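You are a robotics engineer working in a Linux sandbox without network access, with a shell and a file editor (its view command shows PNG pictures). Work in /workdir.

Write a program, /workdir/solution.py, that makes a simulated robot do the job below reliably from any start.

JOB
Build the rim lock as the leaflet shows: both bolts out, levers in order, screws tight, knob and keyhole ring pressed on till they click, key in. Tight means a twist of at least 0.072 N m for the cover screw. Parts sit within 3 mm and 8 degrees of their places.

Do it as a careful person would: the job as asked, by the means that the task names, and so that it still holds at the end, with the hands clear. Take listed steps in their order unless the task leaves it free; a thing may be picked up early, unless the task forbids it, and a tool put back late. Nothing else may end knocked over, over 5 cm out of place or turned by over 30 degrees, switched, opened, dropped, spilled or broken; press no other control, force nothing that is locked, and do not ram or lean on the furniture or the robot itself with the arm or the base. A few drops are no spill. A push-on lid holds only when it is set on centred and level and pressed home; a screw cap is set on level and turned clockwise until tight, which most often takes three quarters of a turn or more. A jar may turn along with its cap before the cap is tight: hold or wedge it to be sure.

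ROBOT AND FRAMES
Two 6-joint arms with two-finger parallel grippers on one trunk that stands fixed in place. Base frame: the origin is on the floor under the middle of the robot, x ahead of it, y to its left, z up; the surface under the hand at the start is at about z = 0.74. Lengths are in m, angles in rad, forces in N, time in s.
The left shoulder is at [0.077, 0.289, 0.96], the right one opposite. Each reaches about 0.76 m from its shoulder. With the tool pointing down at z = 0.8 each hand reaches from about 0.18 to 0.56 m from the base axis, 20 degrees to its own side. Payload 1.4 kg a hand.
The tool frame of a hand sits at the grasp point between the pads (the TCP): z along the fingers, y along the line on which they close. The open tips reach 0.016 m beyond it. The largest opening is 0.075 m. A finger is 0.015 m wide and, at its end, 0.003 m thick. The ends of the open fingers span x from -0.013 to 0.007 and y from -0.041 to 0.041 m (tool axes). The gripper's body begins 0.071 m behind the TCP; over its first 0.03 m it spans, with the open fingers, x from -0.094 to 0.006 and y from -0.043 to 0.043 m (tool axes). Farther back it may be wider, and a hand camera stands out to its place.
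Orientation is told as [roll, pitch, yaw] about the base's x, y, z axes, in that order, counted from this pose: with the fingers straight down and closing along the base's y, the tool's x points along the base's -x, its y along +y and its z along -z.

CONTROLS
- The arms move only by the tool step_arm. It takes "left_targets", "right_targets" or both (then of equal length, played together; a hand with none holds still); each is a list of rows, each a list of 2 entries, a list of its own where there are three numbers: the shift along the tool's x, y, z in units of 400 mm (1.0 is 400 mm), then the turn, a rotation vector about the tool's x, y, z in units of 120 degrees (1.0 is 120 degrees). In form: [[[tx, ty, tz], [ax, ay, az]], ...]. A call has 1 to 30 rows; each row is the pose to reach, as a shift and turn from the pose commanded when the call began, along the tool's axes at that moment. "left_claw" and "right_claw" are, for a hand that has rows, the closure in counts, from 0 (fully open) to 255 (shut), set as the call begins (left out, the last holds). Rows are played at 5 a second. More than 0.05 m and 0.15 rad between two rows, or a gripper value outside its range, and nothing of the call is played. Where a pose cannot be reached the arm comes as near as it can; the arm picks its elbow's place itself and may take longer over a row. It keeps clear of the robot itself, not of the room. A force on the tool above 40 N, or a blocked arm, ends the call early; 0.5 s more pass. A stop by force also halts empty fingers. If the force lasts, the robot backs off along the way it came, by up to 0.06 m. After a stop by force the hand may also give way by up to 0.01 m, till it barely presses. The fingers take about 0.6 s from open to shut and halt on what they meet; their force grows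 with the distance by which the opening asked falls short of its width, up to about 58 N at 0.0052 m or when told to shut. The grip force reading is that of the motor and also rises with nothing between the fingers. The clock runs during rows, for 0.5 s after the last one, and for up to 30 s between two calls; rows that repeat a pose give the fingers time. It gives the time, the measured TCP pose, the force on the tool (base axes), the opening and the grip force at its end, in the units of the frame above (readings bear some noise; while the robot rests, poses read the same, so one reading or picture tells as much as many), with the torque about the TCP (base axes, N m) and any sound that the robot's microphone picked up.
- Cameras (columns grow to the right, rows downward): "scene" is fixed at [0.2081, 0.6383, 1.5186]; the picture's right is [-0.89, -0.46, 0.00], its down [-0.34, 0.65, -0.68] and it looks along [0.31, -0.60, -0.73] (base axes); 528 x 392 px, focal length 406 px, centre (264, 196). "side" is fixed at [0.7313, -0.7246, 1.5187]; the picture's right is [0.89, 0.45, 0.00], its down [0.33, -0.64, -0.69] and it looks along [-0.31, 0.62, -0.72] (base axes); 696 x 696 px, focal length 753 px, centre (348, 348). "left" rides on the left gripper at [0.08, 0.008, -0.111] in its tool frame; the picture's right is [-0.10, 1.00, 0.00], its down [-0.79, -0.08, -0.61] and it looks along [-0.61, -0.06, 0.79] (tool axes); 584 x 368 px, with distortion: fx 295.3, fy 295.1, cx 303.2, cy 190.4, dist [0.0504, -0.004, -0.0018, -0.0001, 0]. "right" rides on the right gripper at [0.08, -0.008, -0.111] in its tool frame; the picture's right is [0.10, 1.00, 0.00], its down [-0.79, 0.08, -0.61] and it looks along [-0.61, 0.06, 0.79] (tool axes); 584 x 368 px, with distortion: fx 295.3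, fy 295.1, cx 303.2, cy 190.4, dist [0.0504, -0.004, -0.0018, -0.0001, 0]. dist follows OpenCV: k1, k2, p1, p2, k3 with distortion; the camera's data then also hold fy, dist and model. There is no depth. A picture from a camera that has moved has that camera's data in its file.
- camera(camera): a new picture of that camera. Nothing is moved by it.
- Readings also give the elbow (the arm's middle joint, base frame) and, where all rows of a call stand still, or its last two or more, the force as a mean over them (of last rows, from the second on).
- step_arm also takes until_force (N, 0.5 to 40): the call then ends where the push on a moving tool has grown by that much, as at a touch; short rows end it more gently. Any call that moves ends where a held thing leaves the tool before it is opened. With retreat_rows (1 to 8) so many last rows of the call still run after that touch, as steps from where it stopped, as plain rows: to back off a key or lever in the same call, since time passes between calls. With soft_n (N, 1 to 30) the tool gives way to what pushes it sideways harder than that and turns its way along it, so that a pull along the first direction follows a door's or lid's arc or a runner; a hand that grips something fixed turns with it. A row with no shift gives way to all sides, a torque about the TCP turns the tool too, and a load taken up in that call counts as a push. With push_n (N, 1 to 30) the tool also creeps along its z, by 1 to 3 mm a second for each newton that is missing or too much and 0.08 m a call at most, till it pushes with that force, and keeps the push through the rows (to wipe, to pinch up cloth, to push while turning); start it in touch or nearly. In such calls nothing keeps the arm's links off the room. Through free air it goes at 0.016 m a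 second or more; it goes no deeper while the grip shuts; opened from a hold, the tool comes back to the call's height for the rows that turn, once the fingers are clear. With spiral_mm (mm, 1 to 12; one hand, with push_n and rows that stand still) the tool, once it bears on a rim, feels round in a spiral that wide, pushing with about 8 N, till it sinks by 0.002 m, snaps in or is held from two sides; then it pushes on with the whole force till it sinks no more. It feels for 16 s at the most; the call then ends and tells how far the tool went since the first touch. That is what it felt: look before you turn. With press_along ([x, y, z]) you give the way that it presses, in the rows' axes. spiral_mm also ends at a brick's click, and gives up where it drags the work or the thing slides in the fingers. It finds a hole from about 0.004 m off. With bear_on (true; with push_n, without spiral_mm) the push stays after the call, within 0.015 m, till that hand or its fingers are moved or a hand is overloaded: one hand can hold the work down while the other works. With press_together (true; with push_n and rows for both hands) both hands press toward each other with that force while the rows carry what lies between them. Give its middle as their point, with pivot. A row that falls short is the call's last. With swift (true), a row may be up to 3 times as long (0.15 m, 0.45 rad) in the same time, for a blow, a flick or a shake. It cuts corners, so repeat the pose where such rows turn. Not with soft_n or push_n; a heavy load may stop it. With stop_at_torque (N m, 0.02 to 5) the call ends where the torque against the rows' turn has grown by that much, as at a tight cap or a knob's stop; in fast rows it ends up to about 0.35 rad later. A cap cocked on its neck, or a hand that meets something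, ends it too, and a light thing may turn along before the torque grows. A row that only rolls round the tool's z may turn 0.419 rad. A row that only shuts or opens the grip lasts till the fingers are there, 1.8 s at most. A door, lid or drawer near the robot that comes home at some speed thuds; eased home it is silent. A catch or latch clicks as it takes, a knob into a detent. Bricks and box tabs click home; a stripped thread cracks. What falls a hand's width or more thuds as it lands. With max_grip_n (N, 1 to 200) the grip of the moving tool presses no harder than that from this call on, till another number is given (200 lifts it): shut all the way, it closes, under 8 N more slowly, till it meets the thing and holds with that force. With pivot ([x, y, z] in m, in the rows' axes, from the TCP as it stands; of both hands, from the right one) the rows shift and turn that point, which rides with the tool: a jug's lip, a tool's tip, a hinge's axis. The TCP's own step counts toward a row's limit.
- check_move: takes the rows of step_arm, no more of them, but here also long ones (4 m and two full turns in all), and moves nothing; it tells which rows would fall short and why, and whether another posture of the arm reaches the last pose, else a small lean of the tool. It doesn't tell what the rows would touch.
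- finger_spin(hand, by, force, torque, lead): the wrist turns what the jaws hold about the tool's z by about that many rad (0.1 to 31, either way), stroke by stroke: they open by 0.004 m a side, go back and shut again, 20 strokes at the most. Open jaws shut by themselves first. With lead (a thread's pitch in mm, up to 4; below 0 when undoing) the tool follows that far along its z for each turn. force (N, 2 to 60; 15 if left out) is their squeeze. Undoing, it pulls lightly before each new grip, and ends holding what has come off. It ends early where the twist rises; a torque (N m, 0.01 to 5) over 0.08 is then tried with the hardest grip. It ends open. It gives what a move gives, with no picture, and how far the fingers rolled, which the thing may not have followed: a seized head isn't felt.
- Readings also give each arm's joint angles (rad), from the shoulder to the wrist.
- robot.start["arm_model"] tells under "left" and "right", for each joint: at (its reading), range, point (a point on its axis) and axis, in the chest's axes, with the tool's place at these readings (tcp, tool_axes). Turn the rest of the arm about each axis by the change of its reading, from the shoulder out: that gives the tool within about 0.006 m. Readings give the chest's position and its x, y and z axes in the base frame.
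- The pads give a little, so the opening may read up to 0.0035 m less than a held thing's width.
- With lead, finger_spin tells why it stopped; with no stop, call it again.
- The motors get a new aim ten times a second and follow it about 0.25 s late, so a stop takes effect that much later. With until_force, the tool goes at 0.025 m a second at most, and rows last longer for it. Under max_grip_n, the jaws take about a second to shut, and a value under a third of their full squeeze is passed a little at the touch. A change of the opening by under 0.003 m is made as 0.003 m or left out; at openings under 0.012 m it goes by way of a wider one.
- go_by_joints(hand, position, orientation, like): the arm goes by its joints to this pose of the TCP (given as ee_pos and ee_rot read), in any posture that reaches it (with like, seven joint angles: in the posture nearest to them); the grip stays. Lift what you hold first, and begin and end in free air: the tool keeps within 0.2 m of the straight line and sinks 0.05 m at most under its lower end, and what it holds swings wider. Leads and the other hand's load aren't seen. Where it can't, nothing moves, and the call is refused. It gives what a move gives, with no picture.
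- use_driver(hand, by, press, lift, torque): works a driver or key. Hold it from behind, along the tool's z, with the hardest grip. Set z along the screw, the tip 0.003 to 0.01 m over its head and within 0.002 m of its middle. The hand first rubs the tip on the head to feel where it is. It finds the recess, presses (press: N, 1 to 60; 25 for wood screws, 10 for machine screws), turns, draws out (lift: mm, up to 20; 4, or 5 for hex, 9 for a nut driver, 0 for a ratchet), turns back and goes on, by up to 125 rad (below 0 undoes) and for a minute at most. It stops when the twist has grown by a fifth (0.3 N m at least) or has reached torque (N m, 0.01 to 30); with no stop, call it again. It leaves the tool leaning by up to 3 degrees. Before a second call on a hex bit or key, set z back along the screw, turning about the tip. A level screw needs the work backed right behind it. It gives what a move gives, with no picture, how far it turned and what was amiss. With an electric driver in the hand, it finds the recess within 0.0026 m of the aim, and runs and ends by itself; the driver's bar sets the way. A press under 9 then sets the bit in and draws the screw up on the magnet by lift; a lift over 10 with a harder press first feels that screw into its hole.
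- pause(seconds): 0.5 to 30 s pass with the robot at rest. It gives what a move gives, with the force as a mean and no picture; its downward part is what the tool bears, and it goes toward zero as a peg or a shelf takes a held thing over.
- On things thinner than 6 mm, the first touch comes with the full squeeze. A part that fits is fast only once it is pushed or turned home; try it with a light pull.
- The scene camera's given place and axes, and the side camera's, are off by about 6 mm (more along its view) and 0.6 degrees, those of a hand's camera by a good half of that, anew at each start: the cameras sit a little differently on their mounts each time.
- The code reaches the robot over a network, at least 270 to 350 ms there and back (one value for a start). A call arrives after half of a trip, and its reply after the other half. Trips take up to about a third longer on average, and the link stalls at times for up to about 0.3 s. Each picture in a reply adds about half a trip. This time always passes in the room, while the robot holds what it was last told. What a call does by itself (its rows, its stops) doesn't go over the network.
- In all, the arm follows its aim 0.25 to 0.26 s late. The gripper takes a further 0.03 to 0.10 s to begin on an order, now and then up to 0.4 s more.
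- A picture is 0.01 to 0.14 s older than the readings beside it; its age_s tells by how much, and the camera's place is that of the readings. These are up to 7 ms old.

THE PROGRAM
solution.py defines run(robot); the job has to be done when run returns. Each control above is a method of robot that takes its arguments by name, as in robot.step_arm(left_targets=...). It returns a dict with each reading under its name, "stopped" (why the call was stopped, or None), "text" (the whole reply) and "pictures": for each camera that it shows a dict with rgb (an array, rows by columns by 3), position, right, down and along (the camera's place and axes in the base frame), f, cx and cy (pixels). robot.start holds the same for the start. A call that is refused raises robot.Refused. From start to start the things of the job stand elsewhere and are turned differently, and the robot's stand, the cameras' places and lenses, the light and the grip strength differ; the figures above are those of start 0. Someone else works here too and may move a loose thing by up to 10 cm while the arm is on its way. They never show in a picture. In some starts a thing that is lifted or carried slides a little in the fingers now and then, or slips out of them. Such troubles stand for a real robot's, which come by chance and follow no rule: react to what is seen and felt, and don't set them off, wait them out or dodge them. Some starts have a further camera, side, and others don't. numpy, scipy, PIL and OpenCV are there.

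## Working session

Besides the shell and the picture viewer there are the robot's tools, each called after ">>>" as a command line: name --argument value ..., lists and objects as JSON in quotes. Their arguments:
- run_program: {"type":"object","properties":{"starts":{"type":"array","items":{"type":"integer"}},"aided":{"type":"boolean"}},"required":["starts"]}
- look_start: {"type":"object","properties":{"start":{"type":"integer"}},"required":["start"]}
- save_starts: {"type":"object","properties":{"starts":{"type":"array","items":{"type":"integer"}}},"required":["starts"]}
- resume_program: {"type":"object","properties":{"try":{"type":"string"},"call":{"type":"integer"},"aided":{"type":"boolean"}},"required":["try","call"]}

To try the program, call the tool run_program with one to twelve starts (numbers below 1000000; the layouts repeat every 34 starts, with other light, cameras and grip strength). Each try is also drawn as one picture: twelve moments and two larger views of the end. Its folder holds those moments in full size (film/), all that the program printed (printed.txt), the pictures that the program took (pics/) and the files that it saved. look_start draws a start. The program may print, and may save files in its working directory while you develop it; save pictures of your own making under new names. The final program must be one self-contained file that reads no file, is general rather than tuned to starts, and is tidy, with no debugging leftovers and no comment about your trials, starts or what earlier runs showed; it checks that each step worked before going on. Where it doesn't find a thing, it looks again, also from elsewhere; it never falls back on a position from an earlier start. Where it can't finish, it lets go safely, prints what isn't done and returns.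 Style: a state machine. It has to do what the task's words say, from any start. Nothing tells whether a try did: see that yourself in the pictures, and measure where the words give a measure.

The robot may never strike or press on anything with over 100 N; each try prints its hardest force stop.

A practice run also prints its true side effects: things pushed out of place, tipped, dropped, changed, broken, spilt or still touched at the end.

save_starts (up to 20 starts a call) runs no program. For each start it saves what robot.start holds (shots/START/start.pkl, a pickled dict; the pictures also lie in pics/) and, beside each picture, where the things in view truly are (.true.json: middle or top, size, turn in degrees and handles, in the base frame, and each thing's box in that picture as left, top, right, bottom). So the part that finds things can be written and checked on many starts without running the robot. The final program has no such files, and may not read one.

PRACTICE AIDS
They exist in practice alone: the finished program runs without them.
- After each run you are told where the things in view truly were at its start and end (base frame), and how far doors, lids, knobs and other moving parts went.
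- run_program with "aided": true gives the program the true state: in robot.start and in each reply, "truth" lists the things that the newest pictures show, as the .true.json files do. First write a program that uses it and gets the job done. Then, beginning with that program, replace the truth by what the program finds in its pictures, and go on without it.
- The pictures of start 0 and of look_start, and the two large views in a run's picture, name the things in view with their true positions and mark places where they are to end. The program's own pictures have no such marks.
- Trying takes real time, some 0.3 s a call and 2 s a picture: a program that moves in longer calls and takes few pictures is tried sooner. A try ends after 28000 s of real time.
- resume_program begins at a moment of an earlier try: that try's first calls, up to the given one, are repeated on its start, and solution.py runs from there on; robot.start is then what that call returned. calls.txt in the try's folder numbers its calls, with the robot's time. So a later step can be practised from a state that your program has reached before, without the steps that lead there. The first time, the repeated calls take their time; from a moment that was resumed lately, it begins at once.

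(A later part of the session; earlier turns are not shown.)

```bash
cd /workdir && ls && wc -l src/*.py tools/*.py dev/*.py && cat src/a_head.py src/b_shape.py
```

```text
dev
pics
runs
shots
solution.py
src
start0
tools
    95 src/a_head.py
   256 src/b_shape.py
    77 src/c_shapes.py
   119 src/d_view.py
    71 src/d_wfit.py
   143 src/e_find.py
    65 src/e_kin.py
   269 src/f_arm.py
   189 src/g_parts.py
    84 src/h_calib.py
   149 src/i_bench.py
   200 src/j_plan.py
    99 src/k_hold.py
   172 src/l_job.py
    67 tools/ba.py
    22 tools/calfit.py
    51 tools/dimfit.py
    21 tools/dry.py
    39 tools/ev.py
    14 tools/fitparts.py
    24 tools/kinfit.py
    23 tools/layouts.py
    14 tools/lib.py
    10 tools/mk.py
     9 tools/mont.py
    26 tools/offline.py
    27 tools/ortho.py
    12 tools/plans.py
    38 tools/resurvey.py
    31 tools/sfm.py
    14 tools/snap.py
    13 tools/stats.py
     7 tools/sub.py
    13 tools/truth.py
    45 dev/kin0.py
    60 dev/params0.py
    28 dev/survey.py
   110 dev/wrap.py
    28 dev/x1.py
  2734 total
"""Builds the rim lock with two arms, guided by the hand cameras.

Lengths are in millimetres and poses are 4x4 matrices in the robot's base frame.
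"""
import itertools
from dataclasses import dataclass, field

import cv2
import numpy as np
from scipy import ndimage
from scipy.spatial import ConvexHull
from scipy.spatial.transform import Rotation

TABLE = 740.0
X, Y, Z = np.eye(3)
HAND_DOWN = np.diag([-1.0, 1.0, -1.0])


class Setback(Exception):
    """A step did not work out; the state machine may try it again."""


# ---------------------------------------------------------------- poses

def unit(v):
    return v / (np.linalg.norm(v, axis=-1, keepdims=True) + 1e-12)


def rot(vector):
    return Rotation.from_rotvec(vector).as_matrix()


def turn(axis, degrees):
    return rot(np.asarray(axis) * np.radians(degrees))


def rotvec(matrix):
    return Rotation.from_matrix(matrix).as_rotvec()


def pose(p=(0, 0, 0), r=None):
    t = np.eye(4)
    t[:3, 3] = p
    if r is not None:
        t[:3, :3] = r
    return t


def flat(x, y, z, yaw=0.0):
    return pose((x, y, z), turn(Z, yaw))


def inv(t):
    return pose(-t[:3, :3].T @ t[:3, 3], t[:3, :3].T)


def apply(t, points):
    return np.asarray(points) @ t[:3, :3].T + t[:3, 3]


def apply_each(poses, points):
    return points @ np.swapaxes(poses[..., :3, :3], -1, -2) + poses[..., None, :3, 3]


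def shifted(t, by):
    return pose(t[:3, 3] + by, t[:3, :3])


def nudged(t, twist, about):
    """Shifts t by twist[:3] and turns it by twist[3:] round the point `about`."""
    r = rot(twist[3:])
    return pose(about + twist[:3] + r @ (t[:3, 3] - about), r @ t[:3, :3])


def twist_between(a, b, point):
    """The shift of a point of a thing, and its turn, as it goes from pose a to pose b."""
    return np.r_[apply(b, point) - apply(a, point), rotvec(b[:3, :3] @ a[:3, :3].T)]


def angle_between(a, b):
    return np.degrees(np.linalg.norm(rotvec(a[:3, :3] @ b[:3, :3].T)))


def heading(v):
    return np.degrees(np.arctan2(v[1], v[0]))


def steps(limit, step):
    return np.arange(-int(limit / step), int(limit / step) + 1) * step


def sigmas(shift, degrees):
    return np.r_[np.ones(3) * shift, np.radians(np.ones(3) * degrees)]


# ---------------------------------------------------------------- solid shapes

def arc(x, y, radius, start=0, end=360):
    count = max(3, int(abs(end - start) / 15) + 1)
    angles = np.radians(np.linspace(start, end, count))
    points = np.c_[x + radius * np.cos(angles), y + radius * np.sin(angles)]
    return [tuple(p) for p in (points[:-1] if abs(end - start) == 360 else points)]


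def rect(x0, x1, y0, y1, radius=0.0):
    if not radius:
        return [(x0, y0), (x1, y0), (x1, y1), (x0, y1)]
    r = radius
    return (arc(x0 + r, y0 + r, r, 180, 270) + arc(x1 - r, y0 + r, r, 270, 360)
            + arc(x1 - r, y1 - r, r, 0, 90) + arc(x0 + r, y1 - r, r, 90, 180))


def encloses(loop, u, v):
    inside = np.zeros(np.broadcast(u, v).shape, bool)
    for (u0, v0), (u1, v1) in zip(loop, np.roll(loop, -1, 0)):
        if v0 != v1:
            inside ^= ((v0 > v) != (v1 > v)) & (u < u0 + (v - v0) * (u1 - u0) / (v1 - v0))
    return inside


def sides(loop):
    """Yields each side of a loop with its outward normal and that of the side before."""
    ends = np.roll(loop, -1, 0)
    normals = unit((ends - loop)[:, ::-1] * (1, -1))
    return zip(loop, ends, normals, np.roll(normals, 1, 0))


def between(a, b, spacing=1.0):
    count = max(1, round(np.linalg.norm(b - a) / spacing))
    return a + (b - a) * ((np.arange(count) + 0.5) / count)[:, None]


def crease(a, b, normal, other):
    """Rows of point, tangent and the normals of the two faces that meet there."""
    a, b = np.asarray(a, float), np.asarray(b, float)
    return [np.r_[p, unit(b - a), normal, other] for p in between(a, b)]


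class Prism:
    """An outline (anticlockwise) with holes, drawn out along z."""

    def __init__(self, outline, z0, z1, holes=()):
        self.loops = [np.array(outline, float)] + [np.array(h, float)[::-1] for h in holes]
        self.low = np.r_[self.loops[0].min(0), z0]
        self.high = np.r_[self.loops[0].max(0), z1]

    def contains(self, x, y, z):
        inside = np.logical_xor.reduce([encloses(loop, x, y) for loop in self.loops])
        return inside & (z > self.low[2]) & (z < self.high[2])

    def corners(self):
        return np.array([(*p, z) for p in self.loops[0] for z in (self.low[2], self.high[2])])

    def creases(self):
        z0, z1 = self.low[2], self.high[2]
        rows = []
        for a, b, normal, before in itertools.chain(*map(sides, self.loops)):
            rows += crease([*a, z1], [*b, z1], [*normal, 0], Z)
            rows += crease([*a, z0], [*b, z0], [*normal, 0], -Z)
            if normal @ before < 0.8:
                rows += crease([*a, z0], [*a, z1], [*normal, 0], [*before, 0])
        return rows

    def horizon(self, eye):
        return np.zeros((0, 9))


class Lathe:
    """A profile of (radius, z), anticlockwise, swept round an upright axis."""

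    def __init__(self, profile, x=0.0, y=0.0):
        self.profile = np.array(profile, float)
        self.centre = np.array([x, y, 0.0])
        radius = self.profile[:, 0].max()
        self.low = self.centre + (-radius, -radius, self.profile[:, 1].min())
        self.high = self.centre + (radius, radius, self.profile[:, 1].max())
        self.skin = np.array([[*p, *normal] for a, b, normal, _ in sides(self.profile)
                              for p in between(a, b) if abs(normal[0]) > 0.05 and p[0] > 0])

    def contains(self, x, y, z):
        return encloses(self.profile, np.hypot(x - self.centre[0], y - self.centre[1]) + 1e-6, z)

    def corners(self):
        return np.array([(*p, z) for radius, z in self.profile for p in arc(*self.centre[:2], radius)])

    def creases(self):
        rows = []
        for (radius, z), _, normal, before in sides(self.profile):
            if radius > 0 and normal @ before < 0.85:
                for a in np.linspace(0, 2 * np.pi, int(6.3 * radius) + 1, endpoint=False):
                    out = np.array([np.cos(a), np.sin(a), 0])
                    rows.append(np.r_[self.centre + out * radius + Z * z, -out[1], out[0], 0,
                                      out * normal[0] + Z * normal[1], out * before[0] + Z * before[1]])
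        return rows

    def horizon(self, eye):
        """Rows of point, tangent and normal where the surface turns away from the eye."""
        eye = eye - self.centre
        radius, z, n_out, n_up = self.skin.T
        cosine = (radius * n_out + (z - eye[2]) * n_up) / (n_out * (np.hypot(*eye[:2]) + 1e-6))
        keep = np.tile(np.abs(cosine) < 1, 2)
        swing = np.arccos(np.clip(cosine, -1, 1))
        a = (np.arctan2(eye[1], eye[0]) + np.r_[swing, -swing])[keep]
        radius, z, n_out, n_up = np.tile(self.skin, (2, 1))[keep].T[..., None]
        out = np.c_[np.cos(a), np.sin(a), 0 * a]
        points, normals = out * radius + Z * z, out * n_out + Z * n_up
        return np.c_[points + self.centre, unit(np.cross(normals, points - eye)), normals]


class Wire:
    """A round wire along a line of closely spaced points."""

    def __init__(self, points, radius):
        self.points, self.radius = np.array(points), radius
        self.low, self.high = self.points.min(0) - radius, self.points.max(0) + radius

    def contains(self, x, y, z):
        return np.any([(x - a) ** 2 + (y - b) ** 2 + (z - c) ** 2 < self.radius ** 2
                       for a, b, c in self.points], axis=0)

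    def corners(self):
        return self.points

    def creases(self):
        return []

    def horizon(self, eye):
        along = unit(np.gradient(self.points, axis=0))
        normals = unit(np.cross(along, eye - self.points))
        return np.vstack([np.c_[self.points + s * self.radius * normals, along, s * normals] for s in (1, -1)])


class Hull:
    """The convex hull of some points."""

    def __init__(self, points):
        self.hull = ConvexHull(points)
        self.low, self.high = self.hull.min_bound, self.hull.max_bound

    def contains(self, x, y, z):
        return np.all([a * x + b * y + c * z + d < 0 for a, b, c, d in self.hull.equations], axis=0)

    def corners(self):
        return self.hull.points

    def creases(self):
        rows, hull = [], self.hull
        for i, neighbours in enumerate(hull.neighbors):
            for k, j in enumerate(neighbours):
                if i < j and hull.equations[i, :3] @ hull.equations[j, :3] < 0.85:
                    a, b = hull.points[np.delete(hull.simplices[i], k)]
                    rows += crease(a, b, hull.equations[i, :3], hull.equations[j, :3])
        return rows

    def horizon(self, eye):
        return np.zeros((0, 9))


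def box(x0, x1, y0, y1, z0, z1):
    return Prism(rect(x0, x1, y0, y1), z0, z1)


def post(x, y, radius, z0, z1, bore=0.0, chamfer=0.0):
    top = [(radius, z1 - chamfer), (radius - chamfer, z1)] if chamfer else [(radius, z1)]
    return Lathe([(bore, z0), (radius, z0), *top, (bore, z1)], x, y)


class Shape:
    """A union of solids: its edges for the cameras, its voxels for hiding and clearance."""
    VOXEL = 0.5
    REACH = 12

    def __init__(self, *solids):
        self.solids = solids
        self.low = np.min([s.low for s in solids], axis=0)
        self.high = np.max([s.high for s in solids], axis=0)
        self.centre = (self.low + self.high) / 2
        self.radius = np.linalg.norm(self.high - self.centre)
        self.origin = np.floor(self.low) - 1
        self.voxels = np.zeros((np.ceil(self.high + 1 - self.origin) / self.VOXEL).astype(int), bool)
        for solid in solids:
            first, last = (((v - self.origin) / self.VOXEL).astype(int) for v in (solid.low, solid.high))
            block = tuple(slice(a, b + 1) for a, b in zip(first, last))
            self.voxels[block] |= solid.contains(*[o + (i + 0.5) * self.VOXEL
                                                   for o, i in zip(self.origin, np.ogrid[block])])
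        self.creases = self._outer_creases()
        self.corners = [solid.corners() for solid in solids]
        coarse = np.pad(self.voxels[::2, ::2, ::2], self.REACH)
        self.gaps = (ndimage.distance_transform_edt(~coarse) - 0.5).astype(np.float16)
        self.skin = np.argwhere(coarse & ~ndimage.binary_erosion(coarse)) - self.REACH + 0.25 + self.origin
        self.skin = self.skin[np.random.default_rng(0).permutation(len(self.skin))[:600]]

    def some(self, count):
        """Points spread over the surface."""
        return self.skin[:count]

    def _outer_creases(self):
        """Keeps the ridges and furrows of the union and drops the seams between solids."""
        rows = np.array([row for solid in self.solids for row in solid.creases()]).reshape(-1, 12)
        points, a, b = rows[:, :3], rows[:, 6:9], rows[:, 9:]
        across, out = unit(a - b), unit(a + b)
        filled = [np.any([s.contains(*(points + 0.2 * d).T) for s in self.solids], axis=0)
                  for d in (out, across, -across)]
        ridge = ~filled[0] & ~filled[1] & ~filled[2]
        furrow_a, furrow_b = filled[0] & ~filled[1] & filled[2], filled[0] & filled[1] & ~filled[2]
        rows[furrow_a, 9:] *= -1
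        rows[furrow_b, 6:9] *= -1
        return rows[ridge | furrow_a | furrow_b]

    def edges(self, eye):
        """Rows of point, tangent and outward direction of the edges that face the eye."""
        c = self.creases
        sight = unit(eye - c[:, :3])
        facing = np.maximum((c[:, 6:9] * sight).sum(1), (c[:, 9:] * sight).sum(1)) > 0.03
        c = c[facing]
        return np.vstack([np.c_[c[:, :6], unit(c[:, 6:9] + c[:, 9:])]] + [s.horizon(eye) for s in self.solids])

    def hides(self, points, eye):
        """Tells which of the points the shape hides from the eye."""
        sight = unit(eye - points) + 1e-9
        spans = (np.array([self.low, self.high])[:, None] - points) / sight
        enter, leave = np.maximum(spans.min(0).max(1), 0.5), spans.max(0).min(1)
        hidden = enter < leave
        if hidden.any():
            steps = np.arange(0, (leave - enter)[hidden].max(), 0.8)
            depth = np.minimum(enter[hidden, None] + steps, leave[hidden, None])
            cells = (points[hidden, None] - self.origin + sight[hidden, None] * depth[..., None]) / self.VOXEL
            hidden[hidden] = self.voxels[tuple(cells.astype(np.int32).T)].any(0)
        return hidden

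    def gap(self, points):
        """Distance of each point from the shape, cut off at REACH."""
        cells = np.rint(points - self.origin + self.REACH - 0.25).astype(int)
        near = ((cells >= 0) & (cells < self.gaps.shape)).all(-1)
        gaps = np.full(near.shape, float(self.REACH))
        gaps[near] = np.minimum(self.gaps[tuple(cells[near].T)], self.REACH)
        return gaps


def gaps(points, things):
    """The least distance of each point from some things, each given as a shape and its pose."""
    least = np.full(points.shape[:-1], float(Shape.REACH))
    low, high = (extreme(points.reshape(-1, 3), axis=0, initial=start) for extreme, start in ((np.min, 1e4), (np.max, -1e4)))
    for shape, where in things:
        middle, radius = apply(where, shape.centre), shape.radius + Shape.REACH
        if np.linalg.norm(middle - np.clip(middle, low, high)) < radius:
            near = ((points - middle) ** 2).sum(-1) < radius ** 2
            least[near] = np.minimum(least[near], shape.gap(apply(inv(where), points[near])))
    return least
```

```bash
cd /workdir && cat src/g_parts.py src/j_plan.py
```

```text
# ---------------------------------------------------------------- the parts and how to hold them

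PAD = np.array([(x, 0, z) for z in np.arange(16, -12, -0.25) for x in np.arange(-27, 5.2, 0.25)
                if x >= -6.8 - (16 - z) * 0.735])
TILTS = steps(60, 7.5)
SPINS = [flat(0, 0, 0, yaw) for yaw in range(0, 360, 15)]


@dataclass
class Grip:
    tool: np.ndarray    # the tool's pose in the part's frame
    width: float
    slack: float        # how much wider than that the fingers come to it
    cost: float
    final: bool         # the part can be put home in this grip


def pinches(point, across, width, beyond, cost=0.0, final=True, down=-Z, tilts=TILTS, leans=(0,), slack=8.0):
    """Grips that close along `across` on a point, with the fingertips that far beyond it."""
    grips = []
    for tilt in tilts:
        r = turn(Y, tilt)
        depths = PAD @ r[2]
        spot = PAD[np.abs(depths - depths.max() + beyond) < 0.2].mean(0)
        for y, lean in itertools.product((across, -across), leans):
            axes = np.c_[np.cross(y, down), y, down] @ turn(X, lean)
            grips.append(Grip(pose(point - axes @ r @ spot, axes @ r), width, slack,
                              cost + (lean / 12) ** 2, final and not lean))
    return grips


def round_about(point, width, beyond, yaws, cost=0.0):
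    return [grip for yaw in yaws for grip in pinches(point, turn(Z, yaw) @ X, width, beyond, cost)]


def any_way(point, across, width, beyond, cost=1.0, down=-Z):
    """Grips from all sides on a line through a part. They only serve to carry it."""
    return [grip for quarter in range(4) for grip in pinches(point, across, width, beyond, cost, False,
                                                             turn(across, 90 * quarter) @ down, steps(45, 15), (-15, 0, 15))]


def askew(point, width, beyond, down):
    """Grips on a lying rod that bring it round as the fingers close."""
    return [grip for skew in (-40, -20, 20, 40)
            for grip in pinches(point, turn(down, skew) @ X, width, beyond, 1.5 + (skew / 25) ** 2, False, down,
                                steps(45, 15), (-15, 0, 15), 10 + abs(skew) / 4)]


def lying(shape, rotation=np.eye(3), height=0.0):
    """The pose in which a shape, so turned, rests with its middle over the origin."""
    corners = np.vstack(shape.corners) @ rotation.T
    low, high = corners.min(0), corners.max(0)
    return pose((*-(low + high)[:2] / 2, height - low[2]), rotation)


@dataclass(eq=False)
class Thing:
    """Something on the bench, and how to know it in a picture."""
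    name: str
    shape: Shape
    colour: str
    rests: list = None          # poses in which it may lie, the likeliest first
    mark: Shape = None          # the piece of it that has the colour, if not all
    ground: str = "table"       # what is seen round that piece; None for anything else
    cue: str = "shade"          # what shows its edges best against the table
    rock: float = 0.0           # mm and degrees by which it may lie off its resting pose
    twins: list = None          # turns that leave it as it was
    where: np.ndarray = None
    tumbled: bool = False       # it lies in none of its resting poses
    dismissed: list = field(default_factory=list)

    def __post_init__(self):
        self.rests = self.rests or [lying(self.shape)]
        self.twins = np.array(self.twins or [pose()])

    @property
    def middle(self):
        return apply(self.where, self.shape.centre)

    @property
    def looseness(self):
        """The spread of its pose, in base axes, about a fair guess of where it lies."""
        return sigmas((5, 5, self.rock or 0.3), (self.rock or 0.2, self.rock or 0.2, 8))

    def at_rest(self, where):
        """The resting pose that is nearest to a fitted one."""
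        if self.rock or self.tumbled:
            return where
        rest, twin = min(itertools.product(self.rests, self.twins), key=lambda pair: np.linalg.norm(
            (pair[0][2] - (where @ pair[1])[2] + (0, 0, 0, TABLE)) * (50, 50, 50, 1)))
        turned = (where @ twin)[:3, :3] @ rest[:3, :3].T
        place = flat(0, 0, TABLE, heading(turned[:2, 0] + turned[1::-1, 1] * (1, -1))) @ rest
        return shifted(place, (apply(where, self.shape.centre) - apply(place, self.shape.centre)) * (1, 1, 0))

    def is_round(self, where):
        return len(self.twins) >= len(SPINS) and abs(where[2, 2]) > 0.9

    def apart(self, a, b):
        """By how many mm and degrees two poses of it differ."""
        shift = np.linalg.norm(twist_between(a, b, self.shape.centre)[:3])
        if len(self.twins) >= len(SPINS):
            cosine = a[:3, 2] @ b[:3, 2]
            return shift, np.degrees(np.arccos(min(1.0, abs(cosine) if self.shape in (SPRING, RING) else cosine)))
        return shift, min(angle_between(a @ twin, b) for twin in self.twins)


@dataclass(eq=False)
class Part(Thing):
    """A piece of the lock, and how it goes in."""
    home: np.ndarray = None     # its pose in the case's frame
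    entry: float = 0.0          # how far above its home it begins to be guided
    drop: float = 0.0           # how far above its home the fingers may stop
    enough: float = 1.3         # up to this far above its home it counts as in
    tip: tuple = (0, 0, 0)      # the point of it that has the least room going in
    grips: list = None
    finish: str = None          # "screw" or "press", if it has to be made fast
    failed_grips: list = field(default_factory=list)
    fitted: bool = False

    def shunned(self, tools):
        """An extra cost on the grips that are like one that has failed."""
        return sum(1.5 * np.exp(((tools[:, :3, :3] * t[:3, :3]).sum((1, 2)) - 3) * 4) for t in self.failed_grips)


def fixtures():
    return (Thing("case", CASE, "dark", [pose()], mark=Shape(box(-75, 75, -56, 56, 8, RIM)), ground="warm"),
            Thing("lever rack", RACK, "warm"), Thing("spindle stand", STAND, "warm"))


def works():
    """The parts that go into the case, in the leaflet's order."""
    yield Part("deadbolt", DEADBOLT, "warm", home=pose((*PIVOT, FLOOR)), entry=19, tip=(30, 0, 0),
               grips=pinches((78, 0, 9), Y, 24, 3) + pinches((101, 0, 10), Y, 24, 2, 1)
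               + pinches((88.5, 0, 10), X, 36.1, 4, 0.3) + any_way((80, 0, 8), Y, 24, 3)
               + any_way((80, 0, 8), Z, 16, 3, down=Y) + any_way((35, 0, 1.5), Y, 20, 2, 2))
    tail = Shape(Prism(arc(0, 0, 9.5, 98, 262) + [(31, -13.8), (31, 10), (20.3, 12.3)], 0, 3))
    flat_grips = (pinches((42, 0, 1.5), Y, 28, 2.3) + pinches((42, 0, 1.5), Y, 28, 1.3, 0.5)
                  + pinches((12.4, 0, 1.5), X, 43.8, 1.3, 3, False, slack=4.5)
                  + pinches((60, 0, 1.5), X, 8, 1.3, 3.5, False, slack=4.5)
                  + any_way((42, 0, 1.5), Y, 28, 2.5, 2) + any_way((55, 0, 1.5), Y, 28, 1.5, 2)
                  + any_way((0, 0, 1.5), Y, 19.2, 1.5, 2) + any_way((20, 0, 1.5), Z, 3, 0.5, 2, Y))
    for k, colour in enumerate(("red", "yellow", "green", "blue", "white")):
        yield Part(f"{colour} lever", LEVER, colour, [lying(LEVER, height=14), lying(LEVER)], tail, None,
                   home=pose((*PIVOT, 15 + 3 * k)), entry=16 - 3 * k, drop=0.3, enough=1.6, grips=flat_grips)
    yield Part("latch", LATCH, "warm", home=pose((-55.5, LATCH_LINE, FLOOR)), entry=19, tip=(85, 0, 0),
               grips=pinches((66, 0, 1.8), Y, 10, 1.8, 0.5) + pinches((127.5, 7, 11), X, 34, 2.5, 0.5)
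               + any_way((119, 0, 8), Y, 20, 3, 0.5) + any_way((119, 0, 8), Z, 16, 3, down=Y)
               + any_way((85, 0, 1.8), Y, 10, 1.8))
    yield Part("follower", FOLLOWER, "warm", home=flat(*HUB, FLOOR, -90), entry=9,
               grips=round_about((0, 0, 15.3), 17.8, 2.7, range(0, 180, 15), 0.4)
               + round_about((0, 0, 13), 17.8, 4, range(60, 121, 15)) + any_way((0, 0, 9), Y, 17.8, 3)
               + any_way((0, 0, 9), Z, 18, 3, down=Y) + any_way((23, 0, 9.5), Y, 7, 2.5, 2))
    yield Part("spring", SPRING, "steel", [lying(SPRING, turn(Y, 90), 0.4)], cue="tint",
               twins=[spin @ pose(r=turn(X, flip)) for spin in SPINS[::2] for flip in (0, 180)],
               home=pose((40.5, LATCH_LINE, 21.5), turn(Y, 90)), entry=12.5, drop=2, enough=3.3,
               grips=pinches((0, 0, 0), Y, 12, 2.5, down=X) + pinches((0, 0, 0), Y, 12, 2.5, 0.7, down=X, slack=4.5)
               + any_way((0, 0, 8), Y, 12, 3) + pinches((0, 0, 0), Z, 27, 3.5, 2, False, down=X))


def trim():
    """The cover and what goes onto it, in the leaflet's order."""
    yield Part("cover", COVER, "dark", [lying(COVER, height=8)], rock=12, home=pose((0, 0, RIM)), entry=4.3, tip=(-46, 0, 0),
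               grips=[grip for off in steps(75, 15) for grip in round_about((*HUB, 9), 23.8, 5, [22 + off], (off / 35) ** 2)])
    level = turn(X, 79.5) @ -Z
    by_head = (pinches((0, 0, 15.9), X, 8.8, 3.5, tilts=[0]) + pinches((0, 0, 15.9), X, 8.8, 4, 1, down=level)
               + pinches((0, 0, 6.5), X, 4.9, 2.4, 0.5, False, level, leans=(-15, 0, 15))
               + pinches((0, 0, 15.9), X, 8.8, 2.5, 1.2, False, level, leans=(-20, -10, 10, 20))
               + askew((0, 0, 7), 4.9, 2.4, level))
    for name, hole in zip(("first", "second"), SCREW_HOLES):
        yield Part(f"{name} screw", SCREW, "steel", [lying(SCREW, turn(X, -79.5))], cue="tint", twins=SPINS,
                   home=pose((*hole, LID - 14)), entry=14, drop=10, enough=12, grips=by_head, finish="screw")
    yield Part("spindle", SPINDLE, "steel", twins=SPINS[::6], home=flat(*HUB, FLOOR), entry=33.5,
               grips=round_about((0, 0, 47), 7.7, 7, range(0, 90, 15)) + pinches((0, 0, 49), X, 7.7, 3.5, 1, down=Y)
               + any_way((0, 0, 20), X, 8, 3.5))
    yield Part("rose", ROSE, "warm", twins=SPINS, home=pose((*HUB, LID)), entry=11.5,
               grips=pinches((0, 0, 1.2), X, 46, 1.2) + pinches((0, 0, 1.2), X, 46, 3, 1, False, Z)
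               + pinches((0, 0, 1.2), X, 46, 3, 2, False, Y))
    yield Part("keyhole ring", RING, "warm", twins=[spin @ flip for spin in SPINS for flip in (pose(), pose(9 * Z, turn(X, 180)))],
               home=pose((*RING_SEAT, LID)), entry=4.2, enough=2.5, finish="press",
               grips=pinches((0, 0, 5.5), X, 32, 3.5) + pinches((0, 0, 4.5), X, 32, 3, 1, False, Y))
    yield Part("knob", KNOB, "white", twins=SPINS, home=pose((*HUB, 45.5)), entry=20.5, enough=15, finish="press",
               grips=pinches((0, 0, 32.3), X, 48.8, 10) + any_way((0, 0, 32.3), X, 48.8, 8) + any_way((0, 0, 8), X, 22.4, 4))
    level = turn(X, 97) @ -Z
    yield Part("key", KEY, "steel", [lying(KEY, turn(X, -97))], cue="tint", home=pose((*KEYHOLE, FLOOR)), entry=26,
               grips=pinches((0, 0, 76), Y, 3.6, 13) + pinches((0, 0, 73.5), X, 32, 7, 0.5)
               + [grip for z in (38, 26) for grip in pinches((0, 0, z), X, 6, 4, (38 - z) / 12, False, level, leans=steps(30, 10))]
               + askew((0, 0, 38), 6, 4, level) + any_way((0, 0, 38), X, 6, 3, 1.5) + any_way((0, 0, 38), Y, 6, 3, 1.5))


# ---------------------------------------------------------------- choosing hands and grips

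RELEASE = 3.5
HAND = hand_points(0)
SPREAD = hand_points(1) - HAND
SIGHT = np.linspace((80, 0, -111), (15, 0, 16), 10)
MARGIN = np.clip(-HAND[:, 2] - 10, 0, 35) / 5


def way_in(tools):
    """The direction from which the open hand comes to a thing that lies on the bench."""
    return unit(Z - 2 * tools[..., :3, 2])


def moved(tools, by):
    tools = tools.copy()
    tools[..., :3, 3] += by
    return tools


def hand_at(tools, openings):
    return apply_each(tools, HAND + SPREAD * np.asarray(openings)[..., None, None])


def spread_out(tools, costs, count):
    """Indices of up to so many cheap grips that differ in their attitudes."""
    costs, chosen = costs.copy(), []
    while len(chosen) < count and np.isfinite(costs).any():
        chosen.append(costs.argmin())
        likeness = (tools[:, :3, :3] * tools[chosen[-1], :3, :3]).sum((1, 2))
        costs += np.exp((likeness - 3) * 8)
        costs[chosen[-1]] = np.inf
    return np.array(chosen, int)


@dataclass
class Plan:
    """A hand takes a part and puts it home, or sets it down at `stop`, or holds it out there for the other."""
    cost: float = np.inf
    arm: Arm = None
    grip: Grip = None
    stop: np.ndarray = None
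    taker: Arm = None
    taker_grip: Grip = None


def cheapest(*plans):
    return min(plans, key=lambda plan: plan.cost, default=Plan())


class Planner:
    """Weighs all grips of a part by reach and clearance, for each hand and each way to its home."""
    RELAY, HANDOVER = 3.0, 3.5
    MEETING = np.array([330.0, 0.0, TABLE + 190])

    def __init__(self, bench, part):
        self.bench, self.part, self.others = bench, part, bench.others(part)
        grips = [g for g in part.grips if (part.shape.gap(hand_at(g.tool, g.width + g.slack)) - MARGIN).min() > 0.4]
        self.grips = [Grip(twin @ g.tool, g.width, g.slack, g.cost, g.final) for twin in part.twins for g in grips]
        self.tools, self.widths, self.slacks, self.own, final = (np.array([getattr(g, key) for g in self.grips])
                                                                 for key in ("tool", "width", "slack", "cost", "final"))
        self.own += part.shunned(self.tools)
        self.home = {}
        for arm in bench.arms:
            costs = np.full(len(final), np.inf)
            costs[final] = self.home_costs(arm, self.tools[final], self.widths[final])
            self.home[arm] = np.tile(costs.reshape(len(part.twins), -1).min(0), len(part.twins))

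    # ---- what a pose of the hand costs

    def reach_costs(self, arm, tools, rise):
        leeway = np.minimum(arm.leeway(tools), arm.leeway(moved(tools, rise)))
        return np.where(leeway > 2, 5 / np.maximum(leeway, 1) + 2.5 * (1 + tools[..., 2, 2]), np.inf)

    def costs(self, arm, tools, widths, slacks, rise, most=400):
        """The cost of each pose of the hand, which comes to it from `rise` away."""
        costs = self.reach_costs(arm, tools, rise)
        ok = np.isfinite(costs) & (platform_gap(apply_each(tools, SIGHT)) > 8).all(1)
        heights = tools[ok, 2, :3] @ HAND.T + tools[ok, 2, :3] @ SPREAD.T * widths[ok, None] + tools[ok, 2, 3:]
        ok[ok] = (heights - MARGIN > TABLE - 0.6).all(1)
        rise = np.broadcast_to(rise, (len(tools), 3))
        for some in np.array_split(np.flatnonzero(ok), ok.sum() // most + 1):
            points = hand_at(tools[some], (widths + slacks)[some])
            free = ((self.bench.clutter.leaflet_gap(points) > MARGIN) & (platform_gap(points) > 25)).all(1)
            room = np.min([(gaps(points + share * rise[some, None], self.others) - MARGIN).min(1)
                           for share in (0, 0.2, 0.5)], axis=0)
            cluttered = (self.bench.clutter.gap(points) < MARGIN + 1).mean(1)
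            costs[some] += np.where(free & (room > 0), np.maximum(3 - room, 0) ** 2 / 4, np.inf) + 4 * np.sqrt(cluttered)
        return np.where(ok, costs, np.inf)

    def home_costs(self, arm, tools, widths):
        home = shifted(self.bench.case.where @ self.part.home, Z * self.part.drop)
        steepness = unit(apply_each(home @ tools, SIGHT[:1])[:, 0] - apply(home, self.part.tip))[:, 2]
        return self.costs(arm, home @ tools, widths, RELEASE, Z * (self.part.entry + 15)) + 2 * (1 - steepness)

    def pick_costs(self, arm, where, among=slice(None)):
        tools = where @ self.tools[among]
        return self.costs(arm, tools, self.widths[among], self.slacks[among], 30 * way_in(tools)) + self.own[among]

    def down_costs(self, arm, places, tools, widths):
        """What it costs to set the part down in some grips, and by how much it falls as the fingers touch first."""
        falls = np.maximum(TABLE - hand_at(places @ tools, widths)[..., 2].min(1), 0)
        return self.costs(arm, moved(places @ tools, falls[:, None] * Z), widths, 8, 35 * Z) + falls / 3, falls

    # ---- the ways home

    def without_stop(self, picks):
        plans = []
        for arm, costs in picks.items():
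            g = np.argmin(costs + self.home[arm])
            plans.append(Plan(costs[g] + self.home[arm][g], arm, self.grips[g]))
        return cheapest(*plans)

    def handovers(self, arm, among):
        """For each of some grips, the best plan that passes the part on to the other hand."""
        taker = next(other for other in self.bench.arms if other is not arm)
        onward = self.home[taker] + self.own
        takes = spread_out(self.tools, onward, 40)
        attitudes = Rotation.random(700, random_state=0).as_matrix()
        stops = np.array([pose(self.MEETING - r @ self.part.shape.centre, r) for r in attitudes])
        give, take = (self.reach_costs(a, t := stops[:, None] @ self.tools[k], -45 * t[..., :3, 2])
                      + 3 * np.maximum(a.sign * t[..., 1, 2] + 0.4, 0) for a, k in ((arm, among), (taker, takes)))
        plans = []
        for column, g in enumerate(among):
            giver = [(shape, self.tools[g] @ where) for shape, where in hand_shapes(self.widths[g] + RELEASE)]
            room = np.min([(gaps(hand_at(self.tools[takes] @ pose(-Z * back), (self.widths + self.slacks)[takes]), giver)
                            - MARGIN).min(1, initial=99) for back in (0, 15)], axis=0)
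            total = give[:, column, None] + take + onward[takes] + np.where(room > 0.5, 3 / np.maximum(room, 0.5), np.inf)
            plans.append(Plan())
            if np.isfinite(total).any():
                stop, t = np.unravel_index(total.argmin(), total.shape)
                plans[-1] = Plan(total.min() + self.HANDOVER, arm, self.grips[g], stops[stop], taker, self.grips[takes[t]])
        return plans

    def with_handover(self, picks):
        plans = []
        for arm, costs in picks.items():
            among = spread_out(self.tools, costs, 25)
            for g, plan in zip(among, self.handovers(arm, among)):
                plan.cost += costs[g]
                plans.append(plan)
        return cheapest(*plans)

    def free_places(self, rest):
        """Poses on the table, in one attitude, with room all round."""
        rng = np.random.default_rng(len(self.part.failed_grips))
        places = np.array([flat(x, y, TABLE, yaw) @ rest for x, y, yaw in rng.uniform((250, -400, 0), (520, 400, 360), (2500, 3))])
        points = apply_each(places, self.part.shape.some(60)[:, :3])
        room = np.minimum(gaps(points, self.others), self.bench.clutter.gap(points)).min(1)
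        return places[(room > min(11, room.max() - 0.1)) & (points[..., 0].min(1) > 225)][:600]

    def with_relay(self, picks, rest, onward):
        """The best plan that sets the part down, in that attitude, where a hand can take it better."""
        places = self.free_places(rest)
        upright = 3 * (1 + (rest @ self.tools)[:, 2, 2])
        firsts = {arm: spread_out(self.tools, costs + upright, 30) for arm, costs in picks.items()}
        seconds = {arm: spread_out(self.tools, costs + self.own + upright, 40) for arm, costs in onward.items()}
        rough = sum(np.min([(self.reach_costs(arm, places[:, None] @ self.tools[among], 45 * Z) + costs[arm][among])
                            .min(1, initial=np.inf) for arm, among in side.items()], axis=0)
                    for side, costs in ((firsts, picks), (seconds, onward)))
        best = Plan()
        for place in places[np.argsort(rough)[:25]]:
            again = min((self.pick_costs(arm, place, among) + onward[arm][among]).min(initial=np.inf)
                        for arm, among in seconds.items())
            for arm, among in firsts.items():
                costs, falls = self.down_costs(arm, place, self.tools[among], self.widths[among])
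                total = picks[arm][among] + costs + again + self.RELAY
                if total.min(initial=np.inf) < best.cost:
                    k = total.argmin()
                    best = Plan(total[k], arm, self.grips[among[k]], shifted(place, falls[k] * Z))
        return best

    def best(self):
        part = self.part
        picks = {arm: self.pick_costs(arm, part.where) for arm in self.bench.arms}
        upright = lying(part.shape, part.rests[0][:3, :3])
        plan = self.without_stop(picks)
        if plan.cost > self.RELAY + 1.5:
            plan = cheapest(plan, self.with_relay(picks, upright, self.home))
        if plan.cost > self.HANDOVER + 3:
            plan = cheapest(plan, self.with_handover(picks))
        if not np.isfinite(plan.cost):
            rest = lying(part.shape, part.where[:3, :3])
            onward = {arm: np.full(len(self.grips), np.inf) for arm in self.bench.arms}
            for arm, costs in onward.items():
                among = spread_out(self.tools, self.own + 10 * (1 + (rest @ self.tools)[:, 2, 2]), 25)
                costs[among] = [p.cost for p in self.handovers(arm, among)]
            plan = self.with_relay(picks, rest, onward)
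        return plan

    def way_down(self, hold):
        """A place on the table for a part that is in a hand, in its usual attitude if that can be."""
        for attitude in (self.part.rests[0], hold.where):
            places = self.free_places(lying(self.part.shape, attitude[:3, :3]))
            costs, falls = self.down_costs(hold.arm, places, inv(hold.in_hand), np.full(len(places), hold.arm.opening))
            if np.isfinite(costs).any():
                return shifted(places[costs.argmin()], falls[costs.argmin()] * Z)
        raise Setback(f"there is no place to set the {self.part.name} down")
```

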